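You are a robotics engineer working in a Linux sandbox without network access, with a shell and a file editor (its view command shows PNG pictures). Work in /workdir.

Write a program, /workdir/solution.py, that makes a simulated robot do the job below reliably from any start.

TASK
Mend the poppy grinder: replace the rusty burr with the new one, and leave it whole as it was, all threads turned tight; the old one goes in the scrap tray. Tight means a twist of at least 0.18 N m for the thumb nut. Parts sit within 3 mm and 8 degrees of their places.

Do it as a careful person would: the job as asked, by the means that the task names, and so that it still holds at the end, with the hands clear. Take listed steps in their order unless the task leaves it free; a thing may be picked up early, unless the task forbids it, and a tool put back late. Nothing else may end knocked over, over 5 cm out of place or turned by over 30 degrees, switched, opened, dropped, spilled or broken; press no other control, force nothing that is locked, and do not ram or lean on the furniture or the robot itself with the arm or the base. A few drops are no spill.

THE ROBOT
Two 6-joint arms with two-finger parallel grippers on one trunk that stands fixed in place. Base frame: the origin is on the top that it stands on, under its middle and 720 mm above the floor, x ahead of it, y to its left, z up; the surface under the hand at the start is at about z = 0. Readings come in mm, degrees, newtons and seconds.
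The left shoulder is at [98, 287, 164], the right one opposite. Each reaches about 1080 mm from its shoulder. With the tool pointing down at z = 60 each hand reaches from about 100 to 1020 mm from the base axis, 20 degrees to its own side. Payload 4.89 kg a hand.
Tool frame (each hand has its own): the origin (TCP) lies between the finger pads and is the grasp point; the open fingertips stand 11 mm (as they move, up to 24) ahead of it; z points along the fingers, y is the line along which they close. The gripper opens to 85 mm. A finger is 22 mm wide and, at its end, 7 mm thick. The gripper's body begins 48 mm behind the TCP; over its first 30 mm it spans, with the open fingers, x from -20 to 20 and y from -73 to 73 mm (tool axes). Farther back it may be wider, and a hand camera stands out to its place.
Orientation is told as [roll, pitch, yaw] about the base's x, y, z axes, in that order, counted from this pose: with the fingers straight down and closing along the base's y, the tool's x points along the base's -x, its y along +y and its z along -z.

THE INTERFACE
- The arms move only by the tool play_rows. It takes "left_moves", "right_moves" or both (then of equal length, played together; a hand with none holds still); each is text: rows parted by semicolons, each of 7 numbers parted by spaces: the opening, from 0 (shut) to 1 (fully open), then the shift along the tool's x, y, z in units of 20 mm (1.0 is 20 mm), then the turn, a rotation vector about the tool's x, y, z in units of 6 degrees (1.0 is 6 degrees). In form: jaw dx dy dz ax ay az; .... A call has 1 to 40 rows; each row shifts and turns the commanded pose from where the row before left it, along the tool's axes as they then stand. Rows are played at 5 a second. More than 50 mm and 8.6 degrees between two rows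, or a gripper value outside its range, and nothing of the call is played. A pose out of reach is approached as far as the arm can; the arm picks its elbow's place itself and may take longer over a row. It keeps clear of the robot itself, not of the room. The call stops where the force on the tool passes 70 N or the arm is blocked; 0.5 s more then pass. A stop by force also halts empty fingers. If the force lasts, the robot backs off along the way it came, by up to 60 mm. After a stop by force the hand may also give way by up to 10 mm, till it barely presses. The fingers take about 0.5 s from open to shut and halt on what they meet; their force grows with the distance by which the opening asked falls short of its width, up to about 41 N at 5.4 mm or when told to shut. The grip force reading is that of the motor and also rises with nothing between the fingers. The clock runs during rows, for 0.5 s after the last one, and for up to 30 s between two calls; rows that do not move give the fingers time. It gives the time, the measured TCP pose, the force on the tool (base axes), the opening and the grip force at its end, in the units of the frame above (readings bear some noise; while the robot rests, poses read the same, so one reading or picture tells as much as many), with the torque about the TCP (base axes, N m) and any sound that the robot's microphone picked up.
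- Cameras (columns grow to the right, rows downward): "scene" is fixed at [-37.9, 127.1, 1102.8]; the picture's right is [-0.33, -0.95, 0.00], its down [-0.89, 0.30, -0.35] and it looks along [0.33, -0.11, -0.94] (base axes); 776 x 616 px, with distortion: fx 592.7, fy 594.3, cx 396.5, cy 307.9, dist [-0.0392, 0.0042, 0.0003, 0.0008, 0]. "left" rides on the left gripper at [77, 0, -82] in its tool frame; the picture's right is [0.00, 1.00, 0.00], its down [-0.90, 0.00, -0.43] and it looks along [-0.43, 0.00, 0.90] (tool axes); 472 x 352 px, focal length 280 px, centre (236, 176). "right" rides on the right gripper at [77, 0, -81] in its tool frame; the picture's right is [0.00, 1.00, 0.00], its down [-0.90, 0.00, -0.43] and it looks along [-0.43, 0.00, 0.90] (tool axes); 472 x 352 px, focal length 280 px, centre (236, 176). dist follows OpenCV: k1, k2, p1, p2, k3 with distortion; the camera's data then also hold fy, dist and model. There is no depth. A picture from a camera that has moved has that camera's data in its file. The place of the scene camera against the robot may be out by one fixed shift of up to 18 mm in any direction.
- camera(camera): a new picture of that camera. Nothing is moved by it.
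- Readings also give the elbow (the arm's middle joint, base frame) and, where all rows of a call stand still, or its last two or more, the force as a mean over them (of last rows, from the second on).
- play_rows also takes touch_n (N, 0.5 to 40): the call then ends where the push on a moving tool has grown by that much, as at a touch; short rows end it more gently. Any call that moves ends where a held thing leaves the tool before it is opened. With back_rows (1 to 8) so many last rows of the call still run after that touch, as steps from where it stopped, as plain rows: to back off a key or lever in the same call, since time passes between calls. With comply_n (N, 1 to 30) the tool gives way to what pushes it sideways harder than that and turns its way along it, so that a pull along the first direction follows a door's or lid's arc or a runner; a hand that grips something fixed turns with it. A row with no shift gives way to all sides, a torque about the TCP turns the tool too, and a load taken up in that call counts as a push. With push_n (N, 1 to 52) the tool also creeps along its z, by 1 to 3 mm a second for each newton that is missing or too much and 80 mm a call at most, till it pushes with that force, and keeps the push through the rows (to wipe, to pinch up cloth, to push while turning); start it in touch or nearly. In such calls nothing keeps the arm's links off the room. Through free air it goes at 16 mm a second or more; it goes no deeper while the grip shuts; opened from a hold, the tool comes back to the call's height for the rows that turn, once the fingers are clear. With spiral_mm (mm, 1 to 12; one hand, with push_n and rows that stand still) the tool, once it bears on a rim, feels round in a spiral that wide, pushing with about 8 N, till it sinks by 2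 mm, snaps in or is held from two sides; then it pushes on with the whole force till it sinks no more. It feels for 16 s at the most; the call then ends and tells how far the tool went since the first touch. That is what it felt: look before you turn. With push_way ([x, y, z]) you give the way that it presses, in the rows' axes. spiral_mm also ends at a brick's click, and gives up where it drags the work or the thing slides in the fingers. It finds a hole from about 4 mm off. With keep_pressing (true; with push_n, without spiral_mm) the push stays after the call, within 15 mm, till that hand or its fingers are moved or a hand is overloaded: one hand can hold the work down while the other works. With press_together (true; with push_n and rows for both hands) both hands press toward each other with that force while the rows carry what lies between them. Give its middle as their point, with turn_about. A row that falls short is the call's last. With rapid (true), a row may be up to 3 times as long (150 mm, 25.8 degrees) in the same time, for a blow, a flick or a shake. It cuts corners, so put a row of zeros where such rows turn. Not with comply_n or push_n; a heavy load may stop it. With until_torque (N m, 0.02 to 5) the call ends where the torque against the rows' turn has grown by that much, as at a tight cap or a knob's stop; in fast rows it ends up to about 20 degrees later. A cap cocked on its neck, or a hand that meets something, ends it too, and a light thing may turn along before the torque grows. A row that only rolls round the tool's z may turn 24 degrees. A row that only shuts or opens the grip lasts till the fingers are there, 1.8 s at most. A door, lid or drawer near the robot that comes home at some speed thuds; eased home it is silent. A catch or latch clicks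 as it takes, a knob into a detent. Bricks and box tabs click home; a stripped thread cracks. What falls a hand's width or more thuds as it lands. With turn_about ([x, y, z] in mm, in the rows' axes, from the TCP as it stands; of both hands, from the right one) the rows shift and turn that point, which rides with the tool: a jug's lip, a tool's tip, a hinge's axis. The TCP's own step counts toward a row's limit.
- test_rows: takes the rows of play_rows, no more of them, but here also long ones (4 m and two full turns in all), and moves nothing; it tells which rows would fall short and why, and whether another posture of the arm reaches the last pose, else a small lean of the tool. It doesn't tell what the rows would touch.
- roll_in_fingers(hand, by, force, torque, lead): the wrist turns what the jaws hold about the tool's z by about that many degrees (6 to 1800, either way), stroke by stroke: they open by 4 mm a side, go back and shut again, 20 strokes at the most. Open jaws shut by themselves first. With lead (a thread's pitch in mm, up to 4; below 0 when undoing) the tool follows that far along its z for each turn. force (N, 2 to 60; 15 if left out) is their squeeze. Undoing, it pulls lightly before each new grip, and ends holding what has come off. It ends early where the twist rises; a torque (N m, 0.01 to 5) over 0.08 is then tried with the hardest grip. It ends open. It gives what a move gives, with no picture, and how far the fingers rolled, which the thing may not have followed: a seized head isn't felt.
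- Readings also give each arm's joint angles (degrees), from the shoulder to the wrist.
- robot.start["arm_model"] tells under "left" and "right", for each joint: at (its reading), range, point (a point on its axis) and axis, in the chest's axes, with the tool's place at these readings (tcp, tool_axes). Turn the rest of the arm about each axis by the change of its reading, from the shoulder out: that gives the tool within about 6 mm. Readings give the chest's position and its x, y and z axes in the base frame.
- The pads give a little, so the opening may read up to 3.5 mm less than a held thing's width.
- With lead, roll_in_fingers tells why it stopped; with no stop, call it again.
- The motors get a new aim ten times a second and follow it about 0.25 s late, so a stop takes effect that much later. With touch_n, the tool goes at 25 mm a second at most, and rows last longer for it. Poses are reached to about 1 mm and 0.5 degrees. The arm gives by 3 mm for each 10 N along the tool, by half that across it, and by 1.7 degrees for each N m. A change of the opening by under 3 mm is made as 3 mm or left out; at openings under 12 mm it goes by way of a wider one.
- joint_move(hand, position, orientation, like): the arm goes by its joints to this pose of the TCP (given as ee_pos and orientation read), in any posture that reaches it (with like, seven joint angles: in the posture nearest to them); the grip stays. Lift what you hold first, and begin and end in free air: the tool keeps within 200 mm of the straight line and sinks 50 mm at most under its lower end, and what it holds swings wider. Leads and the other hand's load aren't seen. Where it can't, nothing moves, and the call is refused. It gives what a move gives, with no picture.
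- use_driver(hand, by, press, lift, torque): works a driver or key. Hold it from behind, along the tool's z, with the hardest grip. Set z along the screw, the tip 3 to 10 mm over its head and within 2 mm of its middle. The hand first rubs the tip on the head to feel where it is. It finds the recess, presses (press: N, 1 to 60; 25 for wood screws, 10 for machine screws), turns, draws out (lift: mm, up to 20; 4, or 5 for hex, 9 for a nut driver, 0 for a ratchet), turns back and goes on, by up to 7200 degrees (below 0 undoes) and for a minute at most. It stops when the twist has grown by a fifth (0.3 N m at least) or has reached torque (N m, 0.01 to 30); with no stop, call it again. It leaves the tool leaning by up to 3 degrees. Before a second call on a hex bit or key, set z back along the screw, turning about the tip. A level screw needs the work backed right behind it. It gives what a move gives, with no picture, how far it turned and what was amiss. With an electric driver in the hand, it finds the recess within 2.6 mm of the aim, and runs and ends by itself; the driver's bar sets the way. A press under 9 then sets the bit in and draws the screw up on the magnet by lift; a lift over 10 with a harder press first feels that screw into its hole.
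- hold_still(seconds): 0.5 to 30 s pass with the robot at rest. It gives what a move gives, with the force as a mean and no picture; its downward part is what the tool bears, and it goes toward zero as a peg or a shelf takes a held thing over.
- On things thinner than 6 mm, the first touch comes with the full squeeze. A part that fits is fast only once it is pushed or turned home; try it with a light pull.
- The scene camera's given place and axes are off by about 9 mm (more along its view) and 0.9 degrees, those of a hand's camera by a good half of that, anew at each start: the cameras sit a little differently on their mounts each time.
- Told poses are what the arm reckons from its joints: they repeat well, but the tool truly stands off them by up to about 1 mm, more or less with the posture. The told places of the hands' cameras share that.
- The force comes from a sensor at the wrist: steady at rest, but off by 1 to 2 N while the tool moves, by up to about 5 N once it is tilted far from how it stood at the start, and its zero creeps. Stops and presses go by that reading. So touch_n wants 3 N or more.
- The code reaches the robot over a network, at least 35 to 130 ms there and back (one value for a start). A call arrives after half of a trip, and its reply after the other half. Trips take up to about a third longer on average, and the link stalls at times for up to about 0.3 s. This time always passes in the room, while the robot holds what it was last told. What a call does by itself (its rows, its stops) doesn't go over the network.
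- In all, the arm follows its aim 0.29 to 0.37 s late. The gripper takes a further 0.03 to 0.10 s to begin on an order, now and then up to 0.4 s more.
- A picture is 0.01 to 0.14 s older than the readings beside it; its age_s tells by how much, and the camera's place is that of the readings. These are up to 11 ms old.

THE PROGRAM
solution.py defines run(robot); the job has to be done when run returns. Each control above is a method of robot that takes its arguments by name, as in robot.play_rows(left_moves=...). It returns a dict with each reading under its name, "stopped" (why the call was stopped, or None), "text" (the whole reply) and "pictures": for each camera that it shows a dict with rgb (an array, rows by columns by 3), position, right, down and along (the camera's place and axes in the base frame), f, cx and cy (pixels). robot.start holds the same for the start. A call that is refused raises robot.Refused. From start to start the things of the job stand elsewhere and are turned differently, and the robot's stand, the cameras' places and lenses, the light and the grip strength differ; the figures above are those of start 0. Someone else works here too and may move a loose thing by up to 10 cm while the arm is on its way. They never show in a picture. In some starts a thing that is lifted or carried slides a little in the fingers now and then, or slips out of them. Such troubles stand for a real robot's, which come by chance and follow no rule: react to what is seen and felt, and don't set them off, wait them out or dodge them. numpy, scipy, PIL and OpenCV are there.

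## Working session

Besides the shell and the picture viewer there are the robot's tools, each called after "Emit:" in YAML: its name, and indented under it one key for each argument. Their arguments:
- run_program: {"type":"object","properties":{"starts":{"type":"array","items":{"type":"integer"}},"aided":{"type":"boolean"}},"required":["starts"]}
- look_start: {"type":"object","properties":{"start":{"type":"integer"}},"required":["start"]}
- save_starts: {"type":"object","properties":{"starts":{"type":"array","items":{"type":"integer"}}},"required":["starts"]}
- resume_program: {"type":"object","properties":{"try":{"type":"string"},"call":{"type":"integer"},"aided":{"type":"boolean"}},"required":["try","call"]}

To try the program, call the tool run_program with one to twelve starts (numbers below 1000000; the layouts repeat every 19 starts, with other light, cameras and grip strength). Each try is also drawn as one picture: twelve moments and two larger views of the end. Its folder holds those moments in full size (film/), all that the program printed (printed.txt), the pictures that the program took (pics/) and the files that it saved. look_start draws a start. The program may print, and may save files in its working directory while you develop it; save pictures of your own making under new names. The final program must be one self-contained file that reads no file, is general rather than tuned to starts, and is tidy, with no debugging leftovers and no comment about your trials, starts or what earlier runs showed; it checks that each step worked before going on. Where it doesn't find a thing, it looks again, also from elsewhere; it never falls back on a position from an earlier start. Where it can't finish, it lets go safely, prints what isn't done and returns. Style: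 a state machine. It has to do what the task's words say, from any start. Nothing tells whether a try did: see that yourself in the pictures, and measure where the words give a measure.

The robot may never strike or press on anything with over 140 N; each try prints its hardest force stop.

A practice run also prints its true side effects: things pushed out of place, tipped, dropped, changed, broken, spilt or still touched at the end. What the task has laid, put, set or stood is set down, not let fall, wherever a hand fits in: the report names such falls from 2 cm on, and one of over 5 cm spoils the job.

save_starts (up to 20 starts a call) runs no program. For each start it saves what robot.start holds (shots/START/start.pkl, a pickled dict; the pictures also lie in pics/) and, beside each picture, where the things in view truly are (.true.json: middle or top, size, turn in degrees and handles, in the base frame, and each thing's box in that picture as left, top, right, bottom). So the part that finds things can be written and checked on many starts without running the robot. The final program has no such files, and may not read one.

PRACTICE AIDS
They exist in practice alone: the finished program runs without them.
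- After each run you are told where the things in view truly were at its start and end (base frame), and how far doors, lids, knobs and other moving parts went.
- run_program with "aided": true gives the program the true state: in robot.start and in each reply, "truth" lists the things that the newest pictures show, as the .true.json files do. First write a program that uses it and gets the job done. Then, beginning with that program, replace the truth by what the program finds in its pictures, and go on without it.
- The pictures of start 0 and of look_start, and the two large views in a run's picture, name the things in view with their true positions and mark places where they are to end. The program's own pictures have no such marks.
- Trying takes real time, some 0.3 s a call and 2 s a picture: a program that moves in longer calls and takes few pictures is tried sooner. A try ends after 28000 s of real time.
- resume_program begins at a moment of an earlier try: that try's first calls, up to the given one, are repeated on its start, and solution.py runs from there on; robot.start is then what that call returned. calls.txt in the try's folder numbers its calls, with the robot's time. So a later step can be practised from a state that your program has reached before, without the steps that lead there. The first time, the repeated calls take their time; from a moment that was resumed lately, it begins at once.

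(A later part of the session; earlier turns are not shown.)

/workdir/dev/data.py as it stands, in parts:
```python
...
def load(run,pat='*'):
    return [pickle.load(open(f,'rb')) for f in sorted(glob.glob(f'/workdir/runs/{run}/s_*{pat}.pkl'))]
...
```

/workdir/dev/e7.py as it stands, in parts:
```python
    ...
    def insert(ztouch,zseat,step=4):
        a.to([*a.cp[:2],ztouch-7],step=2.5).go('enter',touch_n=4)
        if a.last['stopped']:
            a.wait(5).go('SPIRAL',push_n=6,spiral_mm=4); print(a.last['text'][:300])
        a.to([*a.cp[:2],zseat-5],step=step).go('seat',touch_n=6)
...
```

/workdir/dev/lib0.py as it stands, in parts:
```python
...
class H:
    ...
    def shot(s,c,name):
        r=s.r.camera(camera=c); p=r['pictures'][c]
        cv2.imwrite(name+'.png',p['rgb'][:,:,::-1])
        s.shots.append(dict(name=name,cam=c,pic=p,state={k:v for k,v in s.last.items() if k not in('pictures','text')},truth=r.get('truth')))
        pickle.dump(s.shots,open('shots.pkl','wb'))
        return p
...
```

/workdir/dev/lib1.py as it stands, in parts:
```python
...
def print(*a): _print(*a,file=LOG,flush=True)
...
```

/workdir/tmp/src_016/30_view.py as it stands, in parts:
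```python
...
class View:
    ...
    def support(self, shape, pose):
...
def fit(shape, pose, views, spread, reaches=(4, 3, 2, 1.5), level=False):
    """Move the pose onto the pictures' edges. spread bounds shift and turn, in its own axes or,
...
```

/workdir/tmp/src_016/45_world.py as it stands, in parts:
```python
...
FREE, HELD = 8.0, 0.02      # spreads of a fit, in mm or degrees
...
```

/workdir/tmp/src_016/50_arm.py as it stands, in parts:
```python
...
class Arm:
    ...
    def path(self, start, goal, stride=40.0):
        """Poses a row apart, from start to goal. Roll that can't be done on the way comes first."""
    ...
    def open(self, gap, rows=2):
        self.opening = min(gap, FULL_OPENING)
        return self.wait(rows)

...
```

Emit:
run_program:
  starts: [130,131,132,133,134,135,136,137,138,139,140,141]
  aided: true

```text
start 130: the program ran to its end; ended at 719 s after 407 calls; force stops 0; side effects: none; picture: runs/016_start130/film.png
truly, at the start (base frame, mm): new burr middle [217.0, 196.0, 37.0], turned -77.0 degrees; poppy grinder crank middle [223.0, -6.0, 96.0], turned -96.0 degrees; thrust collar middle [227.0, 36.0, 95.0], turned -96.0 degrees; thumb nut middle [227.0, 36.0, 110.0], turned -96.0 degrees; rusty burr middle [227.0, 36.0, 64.0], turned -96.0 degrees; scrap tray top [347.0, 234.0, 16.0], turned -149.0 degrees; scrap tray middle [347.0, 234.0, 23.0], turned -149.0 degrees
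truly, at the end (base frame, mm): new burr middle [227.0, 36.0, 63.0], turned -96.0 degrees; poppy grinder crank middle [222.0, -6.0, 96.0], turned -97.0 degrees; thrust collar middle [227.0, 36.0, 95.0], turned 75.0 degrees; thumb nut middle [227.0, 35.0, 110.0], turned 125.0 degrees; rusty burr middle [345.0, 224.0, 41.0], turned -90.0 degrees; scrap tray top [347.0, 234.0, 16.0], turned -149.0 degrees; poppy grinder middle [222.0, 36.0, 62.0], turned -96.0 degrees; poppy grinder board middle [302.0, 27.0, 6.0], turned -96.0 degrees; scrap tray middle [347.0, 234.0, 23.0], turned -149.0 degrees
TAKE_OFF: stopped in row 7 (right hand): the held thing left the tool; the commanded pose is now the measured one
MOUNT: injected slip
MOUNT: injected slip
MOUNT: stopped in row 8 (right hand): the held thing left the tool; the commanded pose is now the measured one
MOUNT: injected slip
Done: the new burr is in, the thumb nut is tightened to 0.28 N m and the rusty burr is in the scrap tray.
cpu 36

start 131: the program ran to its end; ended at 512 s after 272 calls; force stops 0; side effects: none; picture: runs/016_start131/film.png
truly, at the start (base frame, mm): new burr middle [208.0, -65.0, 37.0], turned -105.0 degrees; poppy grinder crank middle [260.0, 20.0, 96.0], turned -96.0 degrees; thumb nut middle [264.0, 61.0, 110.0], turned -96.0 degrees; rusty burr middle [264.0, 61.0, 64.0], turned -96.0 degrees; scrap tray top [404.0, 265.0, 16.0], turned 114.0 degrees; poppy grinder leaflet middle [480.0, -455.0, 133.0], turned -105.0 degrees; poppy grinder board middle [339.0, 53.0, 6.0], turned -96.0 degrees; scrap tray middle [404.0, 265.0, 23.0], turned 114.0 degrees
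truly, at the end (base frame, mm): new burr middle [264.0, 61.0, 63.0], turned -37.0 degrees; poppy grinder crank middle [259.0, 20.0, 96.0], turned -98.0 degrees; thumb nut middle [264.0, 61.0, 110.0], turned -76.0 degrees; rusty burr middle [403.0, 255.0, 41.0], turned -99.0 degrees; scrap tray top [404.0, 266.0, 16.0], turned 113.0 degrees; poppy grinder middle [259.0, 62.0, 62.0], turned -96.0 degrees; poppy grinder board middle [339.0, 53.0, 6.0], turned -96.0 degrees; scrap tray middle [404.0, 266.0, 23.0], turned 113.0 degrees
PUT_ASIDE: injected slip
SCRAP: injected slip
MOUNT: injected slip
Done: the new burr is in, the thumb nut is tightened to 0.28 N m and the rusty burr is in the scrap tray.
cpu 22

start 132: the program ran to its end; ended at 683 s after 358 calls; force stops 0; side effects: none; picture: runs/016_start132/film.png
truly, at the start (base frame, mm): new burr middle [241.0, 217.0, 37.0], turned -170.0 degrees; poppy grinder crank middle [200.0, -11.0, 96.0], turned -85.0 degrees; thrust collar middle [197.0, 30.0, 95.0], turned -85.0 degrees; thumb nut middle [197.0, 30.0, 110.0], turned -85.0 degrees; rusty burr middle [197.0, 30.0, 64.0], turned -85.0 degrees; scrap tray top [327.0, 160.0, 16.0], turned -86.0 degrees; poppy grinder board middle [272.0, 36.0, 6.0], turned -85.0 degrees; scrap tray middle [327.0, 160.0, 23.0], turned -86.0 degrees; poppy grinder leaflet middle [521.0, -424.0, 133.0], turned -77.0 degrees
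truly, at the end (base frame, mm): new burr middle [199.0, 32.0, 63.0], turned -91.0 degrees; poppy grinder crank middle [197.0, -10.0, 96.0], turned -92.0 degrees; thrust collar middle [199.0, 32.0, 95.0], turned -30.0 degrees; thumb nut middle [198.0, 31.0, 110.0], turned 141.0 degrees; rusty burr middle [327.0, 158.0, 41.0], turned -90.0 degrees; scrap tray top [327.0, 160.0, 16.0], turned -86.0 degrees; poppy grinder middle [193.0, 32.0, 62.0], turned -91.0 degrees; poppy grinder board middle [272.0, 36.0, 6.0], turned -85.0 degrees; scrap tray middle [327.0, 160.0, 23.0], turned -86.0 degrees
TAKE_OFF: stopped in row 7 (right hand): the held thing left the tool; the commanded pose is now the measured one
PUT_ASIDE: injected slip
TAKE_OFF: stopped in row 9 (right hand): the held thing left the tool; the commanded pose is now the measured one
MOUNT: injected slip
MOUNT: injected slip
Done: the new burr is in, the thumb nut is tightened to 0.28 N m and the rusty burr is in the scrap tray.
cpu 31

start 133: the program ran to its end; ended at 576 s after 311 calls; force stops 0; side effects: none; picture: runs/016_start133/film.png
truly, at the start (base frame, mm): new burr middle [327.0, 272.0, 31.0], turned -41.0 degrees; poppy grinder crank middle [237.0, -1.0, 96.0], turned -94.0 degrees; thrust collar middle [240.0, 41.0, 95.0], turned -94.0 degrees; thumb nut middle [240.0, 40.0, 110.0], turned -94.0 degrees; rusty burr middle [240.0, 40.0, 64.0], turned -94.0 degrees; scrap tray top [406.0, 154.0, 16.0], turned 101.0 degrees; scrap tray middle [406.0, 154.0, 23.0], turned 101.0 degrees; poppy grinder board middle [314.0, 35.0, 6.0], turned -94.0 degrees; poppy grinder middle [235.0, 41.0, 62.0], turned -94.0 degrees
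truly, at the end (base frame, mm): new burr middle [239.0, 41.0, 63.0], turned -35.0 degrees; poppy grinder crank middle [235.0, -1.0, 96.0], turned -96.0 degrees; thrust collar middle [240.0, 40.0, 95.0], turned 60.0 degrees; thumb nut middle [239.0, 40.0, 110.0], turned -63.0 degrees; rusty burr middle [407.0, 152.0, 41.0], turned -90.0 degrees; scrap tray top [406.0, 154.0, 16.0], turned 101.0 degrees; poppy grinder middle [234.0, 40.0, 62.0], turned -94.0 degrees; poppy grinder board middle [314.0, 36.0, 6.0], turned -94.0 degrees; scrap tray middle [406.0, 154.0, 23.0], turned 101.0 degrees
PUT_ASIDE: injected slip
MOUNT: injected slip
MOUNT: injected slip
Done: the new burr is in, the thumb nut is tightened to 0.28 N m and the rusty burr is in the scrap tray.
cpu 25

start 134: the program ran to its end; ended at 539 s after 333 calls; force stops 0; side effects: none; picture: runs/016_start134/film.png
truly, at the start (base frame, mm): new burr middle [259.0, -15.0, 37.0], turned -25.0 degrees; poppy grinder crank middle [303.0, 54.0, 96.0], turned -97.0 degrees; thumb nut middle [308.0, 96.0, 110.0], turned -97.0 degrees; rusty burr middle [308.0, 96.0, 64.0], turned -97.0 degrees; scrap tray top [495.0, 230.0, 16.0], turned -97.0 degrees; scrap tray middle [495.0, 230.0, 23.0], turned -97.0 degrees; poppy grinder board middle [382.0, 87.0, 6.0], turned -97.0 degrees; poppy grinder middle [303.0, 96.0, 62.0], turned -97.0 degrees
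truly, at the end (base frame, mm): new burr middle [308.0, 96.0, 64.0], turned -37.0 degrees; poppy grinder crank middle [303.0, 53.0, 93.0], turned -97.0 degrees; thrust collar middle [308.0, 96.0, 97.0], turned 9.0 degrees; thumb nut middle [438.0, 49.0, 27.0], turned 119.0 degrees; rusty burr middle [495.0, 230.0, 41.0], turned -90.0 degrees; scrap tray top [495.0, 230.0, 16.0], turned -97.0 degrees; poppy grinder board middle [382.0, 87.0, 6.0], turned -97.0 degrees; poppy grinder middle [303.0, 96.0, 62.0], turned -97.0 degrees; scrap tray middle [495.0, 230.0, 23.0], turned -97.0 degrees
PUT_ASIDE: injected slip
PUT_ASIDE: injected slip
MOUNT: injected slip
MOUNT: stopped in row 8 (right hand): the held thing left the tool; the commanded pose is now the measured one
PUT_ASIDE: the arm fell short of its aim
RECOVER: the arm fell short of its aim
RECOVER: the arm fell short of its aim
RECOVER: the arm fell short of its aim
RECOVER: the arm fell short of its aim
RECOVER: the arm fell short of its aim
RECOVER: the arm fell short of its aim
RECOVER: the arm fell short of its aim
RECOVER: the arm fell short of its aim
RECOVER: the arm fell short of its aim
RECOVER: the arm fell short of its aim
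RECOVER: the arm fell short of its aim
RECOVER: the arm fell short of its aim
RECOVER: the arm fell short of its aim
RECOVER: the arm fell short of its aim
RECOVER: the arm fell short of its aim
RECOVER: the arm fell short of its aim
RECOVER: the arm fell short of its aim
RECOVER: the arm fell short of its aim
RECOVER: the arm fell short of its aim
RECOVER: the arm fell short of its aim
RECOVER: the arm fell short of its aim
RECOVER: the arm fell short of its aim
RECOVER: the arm fell short of its aim
RECOVER: the arm fell short of its aim
RECOVER: the arm fell short of its aim
Not done: the thumb nut is not in its place; the thumb nut is not tightened.
cpu 23

start 135: the program ran to its end; ended at 791 s after 437 calls; force stops 0; side effects: none; picture: runs/016_start135/film.png
truly, at the start (base frame, mm): new burr middle [302.0, 216.0, 37.0], turned 63.0 degrees; poppy grinder crank middle [227.0, -31.0, 96.0], turned -97.0 degrees; thrust collar middle [232.0, 10.0, 95.0], turned -97.0 degrees; thumb nut middle [232.0, 10.0, 110.0], turned -97.0 degrees; rusty burr middle [232.0, 10.0, 64.0], turned -97.0 degrees; scrap tray top [420.0, 144.0, 16.0], turned -97.0 degrees; scrap tray middle [420.0, 144.0, 23.0], turned -97.0 degrees; poppy grinder leaflet middle [446.0, -503.0, 133.0], turned -86.0 degrees; poppy grinder board middle [307.0, 1.0, 6.0], turned -97.0 degrees
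truly, at the end (base frame, mm): new burr middle [232.0, 10.0, 63.0], turned 83.0 degrees; poppy grinder crank middle [226.0, -31.0, 96.0], turned -99.0 degrees; thrust collar middle [233.0, 10.0, 95.0], turned -97.0 degrees; thumb nut middle [232.0, 10.0, 110.0], turned -169.0 degrees; rusty burr middle [419.0, 144.0, 41.0], turned -90.0 degrees; scrap tray top [420.0, 143.0, 16.0], turned -97.0 degrees; poppy grinder middle [227.0, 10.0, 62.0], turned -97.0 degrees; poppy grinder board middle [307.0, 1.0, 6.0], turned -97.0 degrees; scrap tray middle [420.0, 143.0, 23.0], turned -97.0 degrees
PUT_ASIDE: injected slip
PUT_ASIDE: stopped in row 14 (right hand): the held thing left the tool; the commanded pose is now the measured one
SCRAP: injected slip
MOUNT: stopped in row 4 (right hand): the held thing left the tool; the commanded pose is now the measured one
MOUNT: injected slip
Done: the new burr is in, the thumb nut is tightened to 0.28 N m and the rusty burr is in the scrap tray.
cpu 63

start 136: the program ran to its end; ended at 891 s after 498 calls; force stops 0; side effects: none; picture: runs/016_start136/film.png
truly, at the start (base frame, mm): new burr middle [224.0, 159.0, 37.0], turned 63.0 degrees; poppy grinder crank middle [223.0, -10.0, 96.0], turned -93.0 degrees; thrust collar middle [225.0, 32.0, 95.0], turned -93.0 degrees; thumb nut middle [225.0, 32.0, 110.0], turned -93.0 degrees; rusty burr middle [225.0, 32.0, 64.0], turned -93.0 degrees; scrap tray top [404.0, 177.0, 16.0], turned -93.0 degrees; scrap tray middle [404.0, 177.0, 23.0], turned -93.0 degrees; poppy grinder leaflet middle [502.0, -449.0, 133.0], turned -97.0 degrees; poppy grinder board middle [300.0, 28.0, 6.0], turned -93.0 degrees
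truly, at the end (base frame, mm): new burr middle [225.0, 32.0, 63.0], turned 146.0 degrees; poppy grinder crank middle [223.0, -10.0, 96.0], turned -94.0 degrees; thrust collar middle [225.0, 31.0, 95.0], turned -78.0 degrees; thumb nut middle [225.0, 32.0, 110.0], turned -171.0 degrees; rusty burr middle [405.0, 176.0, 41.0], turned -90.0 degrees; scrap tray top [404.0, 177.0, 16.0], turned -93.0 degrees; poppy grinder middle [220.0, 32.0, 62.0], turned -94.0 degrees; poppy grinder board middle [300.0, 28.0, 6.0], turned -93.0 degrees; scrap tray middle [404.0, 177.0, 23.0], turned -93.0 degrees
PUT_ASIDE: injected slip
MOUNT: injected slip
MOUNT: injected slip
PUT_ASIDE: there is no firm ground for the thumb nut there
Done: the new burr is in, the thumb nut is tightened to 0.28 N m and the rusty burr is in the scrap tray.
cpu 52

start 137: the program ran to its end; ended at 759 s after 427 calls; force stops 0; side effects: none; picture: runs/016_start137/film.png
truly, at the start (base frame, mm): new burr middle [276.0, 310.0, 31.0], turned -130.0 degrees; poppy grinder crank middle [240.0, 30.0, 96.0], turned -92.0 degrees; thrust collar middle [242.0, 72.0, 95.0], turned -92.0 degrees; thumb nut middle [242.0, 72.0, 110.0], turned -92.0 degrees; rusty burr middle [242.0, 72.0, 64.0], turned -92.0 degrees; scrap tray top [418.0, 220.0, 16.0], turned -92.0 degrees; poppy grinder board middle [317.0, 69.0, 6.0], turned -92.0 degrees; poppy grinder middle [237.0, 72.0, 62.0], turned -92.0 degrees; scrap tray middle [418.0, 220.0, 23.0], turned -92.0 degrees
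truly, at the end (base frame, mm): new burr middle [242.0, 72.0, 63.0], turned 86.0 degrees; poppy grinder crank middle [238.0, 31.0, 96.0], turned -95.0 degrees; thrust collar middle [242.0, 72.0, 95.0], turned -31.0 degrees; thumb nut middle [242.0, 72.0, 110.0], turned 7.0 degrees; rusty burr middle [418.0, 218.0, 41.0], turned -90.0 degrees; scrap tray top [418.0, 220.0, 16.0], turned -92.0 degrees; poppy grinder middle [237.0, 72.0, 62.0], turned -92.0 degrees; poppy grinder board middle [317.0, 69.0, 6.0], turned -92.0 degrees; scrap tray middle [418.0, 220.0, 23.0], turned -92.0 degrees
MOUNT: injected slip
MOUNT: injected slip
MOUNT: injected slip
Done: the new burr is in, the thumb nut is tightened to 0.28 N m and the rusty burr is in the scrap tray.
cpu 42

start 138: the program ran to its end; ended at 598 s after 315 calls; force stops 0; side effects: none; picture: runs/016_start138/film.png
truly, at the start (base frame, mm): new burr middle [290.0, 255.0, 37.0], turned -40.0 degrees; poppy grinder crank middle [267.0, 45.0, 96.0], turned -94.0 degrees; thrust collar middle [270.0, 87.0, 95.0], turned -94.0 degrees; thumb nut middle [270.0, 87.0, 110.0], turned -94.0 degrees; rusty burr middle [270.0, 87.0, 64.0], turned -94.0 degrees; scrap tray top [450.0, 230.0, 16.0], turned -94.0 degrees; poppy grinder board middle [345.0, 82.0, 6.0], turned -94.0 degrees; poppy grinder middle [265.0, 87.0, 62.0], turned -94.0 degrees; scrap tray middle [450.0, 230.0, 23.0], turned -94.0 degrees
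truly, at the end (base frame, mm): new burr middle [270.0, 87.0, 63.0], turned 86.0 degrees; poppy grinder crank middle [267.0, 46.0, 96.0], turned -95.0 degrees; thrust collar middle [270.0, 87.0, 95.0], turned 57.0 degrees; thumb nut middle [270.0, 87.0, 110.0], turned -2.0 degrees; rusty burr middle [449.0, 230.0, 41.0], turned -90.0 degrees; scrap tray top [450.0, 230.0, 16.0], turned -94.0 degrees; poppy grinder middle [265.0, 87.0, 62.0], turned -94.0 degrees; poppy grinder board middle [345.0, 82.0, 6.0], turned -94.0 degrees; scrap tray middle [450.0, 230.0, 23.0], turned -94.0 degrees
PUT_ASIDE: injected slip
PUT_ASIDE: injected slip
MOUNT: injected slip
Done: the new burr is in, the thumb nut is tightened to 0.28 N m and the rusty burr is in the scrap tray.
cpu 32

start 139: the program ran to its end; ended at 578 s after 297 calls; force stops 0; side effects: none; picture: runs/016_start139/film.png
truly, at the start (base frame, mm): new burr middle [219.0, 282.0, 37.0], turned -51.0 degrees; poppy grinder crank middle [166.0, 60.0, 96.0], turned -85.0 degrees; thrust collar middle [163.0, 101.0, 95.0], turned -85.0 degrees; thumb nut middle [163.0, 101.0, 110.0], turned -85.0 degrees; rusty burr middle [163.0, 101.0, 64.0], turned -85.0 degrees; scrap tray top [320.0, 269.0, 16.0], turned -85.0 degrees; poppy grinder leaflet middle [523.0, -354.0, 133.0], turned -90.0 degrees
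truly, at the end (base frame, mm): new burr middle [163.0, 101.0, 63.0], turned 34.0 degrees; poppy grinder crank middle [165.0, 60.0, 96.0], turned -87.0 degrees; thrust collar middle [163.0, 102.0, 95.0], turned -12.0 degrees; thumb nut middle [163.0, 101.0, 110.0], turned -169.0 degrees; rusty burr middle [321.0, 268.0, 41.0], turned -90.0 degrees; scrap tray top [320.0, 269.0, 16.0], turned -85.0 degrees; poppy grinder middle [158.0, 101.0, 62.0], turned -85.0 degrees; poppy grinder board middle [238.0, 107.0, 6.0], turned -85.0 degrees; scrap tray middle [320.0, 269.0, 23.0], turned -85.0 degrees
PUT_ASIDE: injected slip
PUT_ASIDE: injected slip
MOUNT: injected slip
Done: the new burr is in, the thumb nut is tightened to 0.28 N m and the rusty burr is in the scrap tray.
cpu 29

start 140: the program ran to its end; ended at 666 s after 362 calls; force stops 0; side effects: none; picture: runs/016_start140/film.png
truly, at the start (base frame, mm): new burr middle [205.0, -35.0, 37.0], turned -101.0 degrees; poppy grinder crank middle [255.0, 33.0, 96.0], turned -95.0 degrees; thrust collar middle [258.0, 75.0, 95.0], turned -95.0 degrees; thumb nut middle [258.0, 74.0, 110.0], turned -95.0 degrees; rusty burr middle [258.0, 74.0, 64.0], turned -95.0 degrees; scrap tray top [441.0, 214.0, 16.0], turned -95.0 degrees; scrap tray middle [441.0, 214.0, 23.0], turned -95.0 degrees; poppy grinder leaflet middle [492.0, -440.0, 133.0], turned -104.0 degrees; poppy grinder board middle [333.0, 68.0, 6.0], turned -95.0 degrees
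truly, at the end (base frame, mm): new burr middle [258.0, 73.0, 63.0], turned -36.0 degrees; poppy grinder crank middle [253.0, 32.0, 96.0], turned -97.0 degrees; thrust collar middle [259.0, 74.0, 95.0], turned 117.0 degrees; thumb nut middle [258.0, 73.0, 110.0], turned -29.0 degrees; rusty burr middle [438.0, 213.0, 41.0], turned -90.0 degrees; scrap tray top [441.0, 215.0, 16.0], turned -95.0 degrees; poppy grinder middle [253.0, 74.0, 62.0], turned -95.0 degrees; poppy grinder board middle [333.0, 68.0, 6.0], turned -95.0 degrees; scrap tray middle [441.0, 215.0, 23.0], turned -95.0 degrees
MOUNT: injected slip
MOUNT: injected slip
MOUNT: injected slip
Done: the new burr is in, the thumb nut is tightened to 0.28 N m and the rusty burr is in the scrap tray.
cpu 48

start 141: the program ran to its end; ended at 540 s after 301 calls; force stops 0; side effects: burr old was dropped, not set down; picture: runs/016_start141/film.png
truly, at the start (base frame, mm): new burr middle [254.0, 254.0, 37.0], turned 43.0 degrees; poppy grinder crank middle [248.0, 9.0, 96.0], turned -90.0 degrees; thrust collar middle [248.0, 50.0, 95.0], turned -90.0 degrees; thumb nut middle [248.0, 50.0, 110.0], turned -90.0 degrees; rusty burr middle [248.0, 50.0, 64.0], turned -90.0 degrees; scrap tray top [419.0, 205.0, 16.0], turned -90.0 degrees; poppy grinder board middle [323.0, 50.0, 6.0], turned -90.0 degrees; scrap tray middle [419.0, 205.0, 23.0], turned -90.0 degrees; poppy grinder middle [243.0, 50.0, 62.0], turned -90.0 degrees
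truly, at the end (base frame, mm): new burr middle [248.0, 50.0, 63.0], turned 89.0 degrees; poppy grinder crank middle [246.0, 9.0, 96.0], turned -93.0 degrees; thrust collar middle [248.0, 50.0, 95.0], turned -29.0 degrees; thumb nut middle [248.0, 50.0, 110.0], turned -139.0 degrees; rusty burr middle [419.0, 204.0, 41.0], turned -90.0 degrees; scrap tray top [419.0, 204.0, 16.0], turned -90.0 degrees; poppy grinder middle [243.0, 50.0, 62.0], turned -90.0 degrees; poppy grinder board middle [323.0, 50.0, 6.0], turned -90.0 degrees; scrap tray middle [419.0, 204.0, 23.0], turned -90.0 degrees
TAKE_OFF: stopped in row 9 (right hand): the held thing left the tool; the commanded pose is now the measured one
SCRAP: injected slip
MOUNT: injected slip
MOUNT: injected slip
FETCH: the fingers missed the thumb nut
Done: the new burr is in, the thumb nut is tightened to 0.28 N m and the rusty burr is in the scrap tray.
cpu 30
```

```bash
cd /workdir; grep -B14 -A5 -m1 "fell short" runs/016_start134/log.txt | cut -c1-170; tail -8 runs/016_start134/log.txt | cut -c1-150; echo; grep -E "^!!|INJ|# old|== (take_off|scrap)" runs/016_start141/log.txt | cut -c1-120 | head -30
```

```text
296 477.2 r7  469.4 80.5 106.0 | -0.1 -0.1 110.0 | F -0.6 -0.1 -0.2 | Tz 0.02 | g 85.1    
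297   shot 93
       refine thumb nut 460.1 75.3 28.0 yaw -150.3 tilt 90.0 s 0.76 e 0.65 c 0.97 v 1.00 err -0.9 0.3 1.0 0.1s
       grasp thumb nut w 31 lean 60->-30 cost 38 spare 20 aside 0.0 0.0 0.0
298 482.7 r22 479.6 85.8 70.3 | -0.3 59.9 29.5 | F 0.4 2.1 0.2 | Tz 0.14 | g 50.5    
299 483.9 r3  479.6 86.2 64.9 | -0.3 59.9 29.5 | F 0.1 1.9 -0.2 | Tz 0.12 | g 50.5    
300 486.1 r7  479.8 86.2 35.4 | -0.3 59.9 29.5 | F 0.5 1.7 0.5 | Tz 0.07 | g 50.5 touch_n=7   
301 487.3 r1  479.9 86.3 35.5 | -0.3 59.9 29.5 | F 0.2 2.1 0.5 | Tz 0.15 | g 29.6    
302 489.1 r5  479.4 86.1 50.2 | -0.3 59.9 29.5 | F 0.1 1.8 -0.4 | Tz 0.09 | g 29.6    
        # nut 467.0 79.0 42.0 yaw 120.0 tilt 90 [21.0, 63.0]
303   shot 94
       spot_in_hand thumb nut 460.6 75.4 42.8 yaw -150.4 tilt 89.8 s 0.77 e 0.73 c 0.85 v 0.69 err 0.6 0.4 0.8 0.0s
== put_aside thumb nut
304 491.4 r30 478.2 85.3 148.7 | -0.3 59.9 29.5 | F 0.4 1.8 -0.4 | Tz 0.11 | g 29.6    
!! PUT_ASIDE: the arm fell short of its aim
== recover thumb nut
305 492.7 r5  477.3 83.8 158.4 | -0.2 59.6 29.5 | F 0.2 2.5 -1.1 | Tz 0.15 | g 29.6 touch_n=20   
!! RECOVER: the arm fell short of its aim
== recover thumb nut
306 494.0 r5  475.8 82.4 167.5 | -0.2 59.5 29.5 | F 0.4 2.0 -0.5 | Tz 0.1 | g 29.6 touch_n=20   
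329 521.1 r5  447.9 55.3 305.1 | 1.6 55.7 29.7 | F 0.1 1.7 -0.5 | Tz 0.1 | g 29.6 touch_n=20   
!! RECOVER: the arm fell short of its aim
== give_up thumb nut
330 522.3 r28 447.8 54.1 308.5 | 1.7 55.5 29.7 | F 0.6 1.9 -0.3 | Tz 0.07 | g 29.6    
331 531.0 r40 448.1 53.8 109.8 | 1.7 55.6 29.7 | F 0.3 1.7 0.1 | Tz 0.08 | g 29.6 touch_n=5   
332 535.0 r22 448.1 54.2 36.6 | 1.7 55.6 29.7 | F 0.1 2.0 0.8 | Tz 0.12 | g 29.6 touch_n=5 the force on the tool changed by as much  
333 538.9 r15 448.9 54.1 219.2 | 1.7 55.5 29.7 | F -0.1 1.8 -0.3 | Tz 0.1 | g 49.8    
!! Not done: the thumb nut is not in its place; the thumb nut is not tightened.

        # old 248.0 50.0 64.0 yaw -90.0 tilt 0 [39.0, 88.0]
== take_off collar
== take_off crank
== take_off rusty burr
!! TAKE_OFF: stopped in row 9 (right hand): the held thing left the tool; the commanded pose is now the measured one
== take_off rusty burr
        # old 248.0 50.0 149.0 yaw -91.0 tilt 0 [124.0, 173.0]
== scrap rusty burr
   INJECTED any
!! SCRAP: injected slip
        # old 405.0 195.0 41.0 yaw -97.0 tilt 0 [16.0, 65.0]
        # old 405.0 195.0 55.0 yaw -97.0 tilt 0 [31.0, 80.0]
== scrap rusty burr
        # old 418.0 204.0 98.0 yaw -97.0 tilt 0 [74.0, 123.0]
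        # old 419.0 204.0 69.0 yaw -89.0 tilt 0 [44.0, 93.0]
        # old 419.0 204.0 41.0 yaw -90.0 tilt 0 [16.0, 65.0]
   INJECTED any
!! MOUNT: injected slip
   INJECTED any
!! MOUNT: injected slip
!! FETCH: the fingers missed the thumb nut
!! Done: the new burr is in, the thumb nut is tightened to 0.28 N m and the rusty burr is in the scrap tray.
```

```bash
cd /workdir && python3 - <<'E'
import pickle,glob
last=None
for f in sorted(glob.glob('runs/016_start132/v_*.pkl')):
    d=pickle.load(open(f,'rb'))
    for t in d['truth'] or []:
        if t['name']=='poppy grinder':
            k=(t['centre'],t['yaw'])
            if k!=last: print(f[-7:-4],d['state'],k)
            last=k
E
```

```text
001 survey ([192.0, 30.0, 62.0], -85.0)
035 take_stock ([193.0, 31.0, 62.0], -91.0)
099 inspect ([193.0, 32.0, 62.0], -91.0)
```

```bash
cd /workdir && awk '/shot 29$/{p=1} p{print} /shot 38$/{exit}' runs/016_start132/log.txt | cut -c1-160
```

```text
102   shot 29
       spot thumb nut 382.8 42.9 12.0 yaw 118.8 tilt 0.0 s 0.83 e 0.71 c 1.00 v 1.00 err 0.8 -0.1 0.1 0.0s
== fetch crank
103 205.8 r7  277.1 -6.4 142.0 | -0.1 0.1 118.3 | F 0.6 0.0 -0.2 | Tz 0.01 | g 85.1    
104   shot 30
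       spot crank 321.1 1.3 27.0 yaw -134.2 tilt 91.1 s 0.76 e 0.71 c 0.99 v 1.00 err 2.3 0.6 0.9 dyaw 11.8 0.0s
105 208.2 r7  277.5 -6.4 141.8 | -0.1 0.1 38.5 | F 0.6 -0.4 -0.3 | Tz -0.01 | g 85.1    
106   shot 31
       refine crank 321.0 1.2 27.1 yaw -137.0 tilt 91.4 s 0.75 e 0.72 c 0.96 v 1.00 err 1.9 1.1 -0.4 dyaw 9.0 0.1s
       grasp crank w 22 lean 15->15 cost 72 spare 20 aside 0.0 0.0 0.0
107 212.9 r10 237.9 -27.7 88.1 | 0.1 14.9 -55.3 | F 0.7 -0.1 0.6 | Tz 0.02 | g 42.3    
108 214.3 r3  238.0 -27.6 83.8 | 0.2 14.8 -55.3 | F 0.5 0.3 0.6 | Tz 0.03 | g 42.3    
109 216.5 r7  238.2 -27.4 53.8 | 0.2 14.8 -55.3 | F 0.6 0.1 0.3 | Tz 0.03 | g 42.3 touch_n=7   
110 218.3 r1  238.2 -27.5 53.8 | 0.2 14.8 -55.3 | F 0.8 0.1 0.3 | Tz 0.02 | g 23.5    
111 220.1 r5  241.2 -31.3 68.4 | 0.1 14.9 -55.3 | F 0.6 -0.2 -1.2 | Tz -0.01 | g 23.5    
        # crank 278.0 -10.0 47.0 yaw -146.0 tilt 93 [23.0, 71.0]
112   shot 32
       spot_in_hand crank 324.6 -3.1 42.2 yaw -137.5 tilt 92.1 s 0.79 e 0.73 c 0.99 v 0.55 err 2.4 0.0 0.3 dyaw 8.5 0.0s
== put_aside crank
113 226.1 r18 378.2 -78.2 82.5 | -0.1 14.9 60.0 | F 0.0 -0.4 -1.0 | Tz 0.02 | g 23.5    
        # crank 343.0 -53.0 61.0 yaw -30.0 tilt 93 [37.0, 85.0]
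114   shot 33
       spot_in_hand crank 317.2 -14.7 56.0 yaw -22.0 tilt 92.9 s 0.80 e 0.75 c 1.00 v 0.53 err -0.5 1.5 -0.3 dyaw 8.0 0.0s
115 227.5 r2  377.7 -78.4 65.6 | -0.1 14.9 60.0 | F -0.1 -0.3 -0.8 | Tz 0.01 | g 23.5    
116 229.2 r11 378.1 -78.3 53.5 | -0.1 14.9 60.0 | F -0.2 -0.1 -0.9 | Tz 0.02 | g 23.5 touch_n=4 the force on the tool changed by as much  
117 231.2 r5  377.9 -78.7 89.0 | -0.1 14.9 60.0 | F 0.2 -0.4 -1.0 | Tz -0.01 | g 44.0    
118 233.4 r7  341.9 -51.2 142.9 | 0.0 -0.1 60.0 | F 0.9 -0.6 0.0 | Tz 0.0 | g 84.8    
        # crank 338.0 -54.0 26.0 yaw -35.0 tilt 90 [8.0, 44.0]
119   shot 34
       spot crank 316.2 -13.5 26.4 yaw -37.6 tilt 90.8 s 0.77 e 0.73 c 0.99 v 1.00 err 0.6 1.6 -1.7 dyaw -2.6 2.6s
== take_off rusty burr
120 238.4 r7  197.3 30.2 137.5 | 0.0 0.0 64.4 | F 1.0 -0.7 0.0 | Tz 0.01 | g 36.1    
121 239.7 r3  197.4 29.9 132.2 | 0.0 0.1 64.4 | F 0.7 -0.1 -0.3 | Tz 0.02 | g 36.1    
122 241.1 r3  197.4 31.2 132.1 | 0.0 0.1 64.4 | F 0.8 -0.5 -0.4 | Tz 0.01 | g 36.1    
123 243.3 r7  197.5 31.2 102.3 | 0.0 0.1 64.4 | F 0.5 -0.1 0.1 | Tz 0.03 | g 36.1 touch_n=7   
124 244.5 r1  197.7 31.1 102.3 | -0.1 0.0 64.4 | F 1.8 -0.8 0.2 | Tz 0.01 | g 16.0    
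125 246.7 r10 197.6 31.0 176.0 | 0.0 -0.1 64.4 | F 0.7 -0.4 -0.4 | Tz -0.01 | g 0.0  the held thing left the tool; the comman  
!! TAKE_OFF: stopped in row 9 (right hand): the held thing left the tool; the commanded pose is now the measured one
== recover rusty burr
126 248.3 r3  197.6 31.0 181.4 | 0.0 0.0 64.4 | F 0.3 -0.6 0.2 | Tz -0.01 | g 44.8    
== take_stock rusty burr
127 250.3 r6  197.5 30.9 200.2 | 0.0 0.0 4.3 | F 0.4 -0.6 -0.3 | Tz 0.0 | g 50.1    
128   shot 35
129 252.6 r7  197.5 31.0 200.0 | 0.0 0.0 94.3 | F 0.4 -0.4 -0.7 | Tz -0.01 | g 50.1    
130   shot 36
131 254.7 r4  198.7 31.2 159.5 | 0.0 0.1 88.2 | F 0.5 -0.3 0.3 | Tz 0.02 | g 50.1    
132   shot 37
       spot_on_post rusty burr 199.1 31.2 39.8 yaw -98.7 tilt 0.5 s 0.71 e 0.54 c 0.98 v 1.00 err 1.1 -0.0 0.3 dyaw -5.7 0.1s
== take_off rusty burr
133 256.5 r4  198.9 31.2 137.1 | 0.0 0.1 111.4 | F 0.8 -0.5 0.4 | Tz 0.02 | g 36.1    
134 258.1 r3  198.9 31.3 132.0 | 0.0 0.1 111.4 | F 0.6 -0.1 0.3 | Tz 0.02 | g 36.1    
135 260.2 r7  198.8 31.2 102.3 | 0.0 0.1 111.4 | F 0.3 -0.7 0.2 | Tz 0.01 | g 36.1 touch_n=7   
136 261.4 r1  198.8 31.2 102.4 | 0.0 0.1 111.4 | F 0.4 -1.1 0.5 | Tz 0.0 | g 16.0    
137 264.4 r10 198.8 31.1 187.5 | 0.0 0.1 111.4 | F 0.7 -0.7 -2.4 | Tz -0.01 | g 16.0    
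        # old 198.0 31.0 148.0 yaw -99.0 tilt 0 [124.0, 173.0]
138   shot 38
```

```bash
cd /workdir && awk '/== take_off crank/{p=1} p{print} /shot 29$/{exit}' runs/016_start132/log.txt | grep -v "  shot" | cut -c1-135 | head -70; python3 - <<'E'
import sys; sys.path.insert(0,'dev')
from reg import *
for n in range(8,36):
    b,v=shot('016_start132',n); s=v.support(b.body,b.grinder)
    if s.in_view>.3:
        p=fit(b.body,b.grinder,[v],[FREE,FREE,HELD,HELD,HELD,FREE],(12,10,8,5,4,3,2)); print(n,v.d['state'],p.p.round(1)[:2],round(p.yaw,1),end='; ')
E
```

```text
== take_off crank
 70 158.2 r9  197.2 29.4 160.2 | -0.1 -0.3 94.4 | F 0.8 -0.5 -0.5 | Tz 0.0 | g 50.1    
       spot_on_post crank 197.6 30.4 79.4 yaw -85.6 tilt 4.9 s 0.82 e 0.70 c 1.00 v 0.97 err 1.0 1.3 1.9 dyaw -0.6 0.1s
 72 159.9 r3  197.3 29.7 137.7 | 0.0 -0.3 94.3 | F 0.5 -0.8 0.4 | Tz 0.0 | g 50.1    
 73 161.3 r3  197.2 29.6 132.7 | -0.1 -0.3 94.3 | F 0.1 -0.5 0.4 | Tz 0.01 | g 50.1    
 74 162.7 r3  197.4 30.5 131.6 | -0.1 -0.3 94.3 | F -0.1 -0.4 0.1 | Tz 0.01 | g 50.1    
 75 164.8 r7  197.2 30.7 102.5 | -0.1 -0.3 94.3 | F 0.3 -0.2 0.3 | Tz 0.02 | g 50.1 touch_n=7   
 76 166.7 r1  197.2 30.7 102.6 | -0.1 -0.3 94.6 | F 0.4 -0.4 2.9 | Tz 0.02 | g 31.1    
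 77 168.9 r7  197.4 30.2 148.4 | -0.1 -0.4 94.6 | F 0.5 -0.4 -1.2 | Tz -0.01 | g 31.1    
        # crank 200.0 -13.0 139.0 yaw -85.0 tilt 5 [115.0, 163.0]
       spot_in_hand crank 197.0 30.2 124.6 yaw -85.7 tilt 4.6 s 0.86 e 0.77 c 1.00 v 0.77 err 0.3 1.2 1.3 dyaw -0.7 0.0s
== put_aside crank
 79 172.6 r10 387.6 -28.8 151.5 | 0.3 0.0 0.0 | F 0.5 -0.2 0.1 | Tz 0.0 | g 0.0    
   INJECTED any
!! PUT_ASIDE: injected slip
== recover crank
 80 174.6 r4  387.2 -29.1 180.1 | 0.3 -0.1 0.0 | F 0.6 -0.2 -0.6 | Tz -0.01 | g 45.1    
== take_stock crank
 81 176.8 r7  197.2 30.0 199.9 | 0.1 -0.2 4.4 | F 0.8 -0.6 -0.5 | Tz -0.01 | g 50.4    
        # crank 275.0 -7.0 33.0 yaw -146.0 tilt 93 [9.0, 57.0]
 83 179.2 r7  197.3 30.0 199.7 | 0.1 -0.2 94.2 | F 0.4 -0.8 0.0 | Tz 0.0 | g 50.4    
 85 181.0 r3  197.1 30.0 159.5 | 0.1 -0.2 94.1 | F 0.6 -0.1 0.3 | Tz 0.01 | g 50.4    
       spot_on_post crank 197.8 30.7 78.1 yaw -47.3 tilt 6.0 s 0.13 e 0.21 c 0.02 v 1.00 err -48.3 6.4 59.8 dyaw 98.7 0.1s
 87 183.5 r7  197.2 29.9 159.4 | -0.1 -0.2 14.4 | F -0.3 -0.3 -0.3 | Tz 0.01 | g 50.4    
       spot_on_post crank 197.6 30.5 77.1 yaw -44.3 tilt 0.5 s 0.19 e 0.22 c 0.15 v 0.75 err -48.1 8.9 62.7 dyaw 101.7 0.1s
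 89 186.0 r7  345.4 -28.5 142.7 | -0.1 -0.2 14.4 | F 0.0 -0.7 -0.2 | Tz 0.0 | g 85.1    
       spot crank 361.7 23.6 63.0 yaw 110.4 tilt 166.6 s 0.20 e 0.27 c 0.35 v 1.00 err 63.9 2.6 3.2 dyaw -103.6 2.4s
 91 191.0 r8  273.6 -84.2 300.1 | -0.1 0.1 38.2 | F 0.7 -0.2 -0.1 | Tz -0.01 | g 85.1    
       spot crank 321.4 3.6 25.0 yaw -142.8 tilt 77.2 s 0.69 e 0.62 c 0.97 v 1.00 err 2.5 3.3 -1.1 dyaw 3.2 1.1s
 93 194.4 r7  277.3 -4.2 142.7 | -0.1 0.1 38.2 | F 0.2 -0.9 0.3 | Tz 0.02 | g 85.1    
       spot crank 320.6 0.7 28.5 yaw -136.1 tilt 91.2 s 0.78 e 0.75 c 0.98 v 1.00 err 1.6 0.6 1.6 dyaw 9.9 0.3s
 95 197.2 r7  276.4 -6.2 142.4 | 0.0 0.1 118.3 | F 0.0 -0.1 -0.2 | Tz 0.02 | g 85.1    
       refine crank 321.0 0.9 27.8 yaw -137.1 tilt 91.4 s 0.77 e 0.72 c 0.98 v 1.00 err 1.9 0.8 0.3 dyaw 8.9 0.1s
 97 199.7 r7  326.4 158.0 136.5 | 0.0 0.1 118.3 | F 0.3 -0.7 -0.1 | Tz 0.01 | g 85.1    
       spot scrap tray 328.1 157.9 12.0 yaw 94.2 tilt 0.0 s 0.77 e 0.76 c 0.79 v 1.00 err 1.1 -2.1 0.0 dyaw 0.2 0.0s
 99 201.7 r5  321.0 43.5 102.7 | 0.0 0.1 118.3 | F 0.3 -0.2 -0.3 | Tz 0.02 | g 85.1    
       spot collar 320.5 43.2 12.0 yaw 0.0 tilt 0.0 s 0.78 e 0.77 c 0.80 v 1.00 err 0.5 0.2 -0.7 0.0s
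101 203.5 r4  382.3 42.9 106.0 | 0.0 0.1 118.3 | F 0.0 -0.4 -0.4 | Tz 0.01 | g 85.1    
8 unscrew [198.   30.6] -85.6; 11 take_stock [197.9  30.1] -85.9; 12 take_stock [198.   30.4] -85.5; 13 take_stock [197.7  30.4] -85.3; 14 take_off [197.9  30.2] -85.4; 16 put_aside [197.6  30.7] -86.4; 17 take_off [198.   30.3] -85.4; 18 take_off [197.7  30.4] -85.3; 19 take_stock [198.2  30. ] -85.7; 20 take_stock [198.   30.2] -85.6; 21 take_stock [197.9  30. ] -85.3; 22 take_stock [198.2  30.3] -85.7; 24 take_stock [199.   30.2] -85.7; 25 take_stock [197.8  30.4] -85.8; 26 take_stock [198.3  30.7] -85.9; 28 take_stock [197.6  30.6] -85.6; 30 fetch [198.4  30.7] -85.9; 31 fetch [197.9  30.7] -85.9; 32 fetch [198.2  30.4] -85.8; 34 put_aside [198.2  30.7] -83.3; 35 take_stock [199.1  31.4] -91.8; 
```

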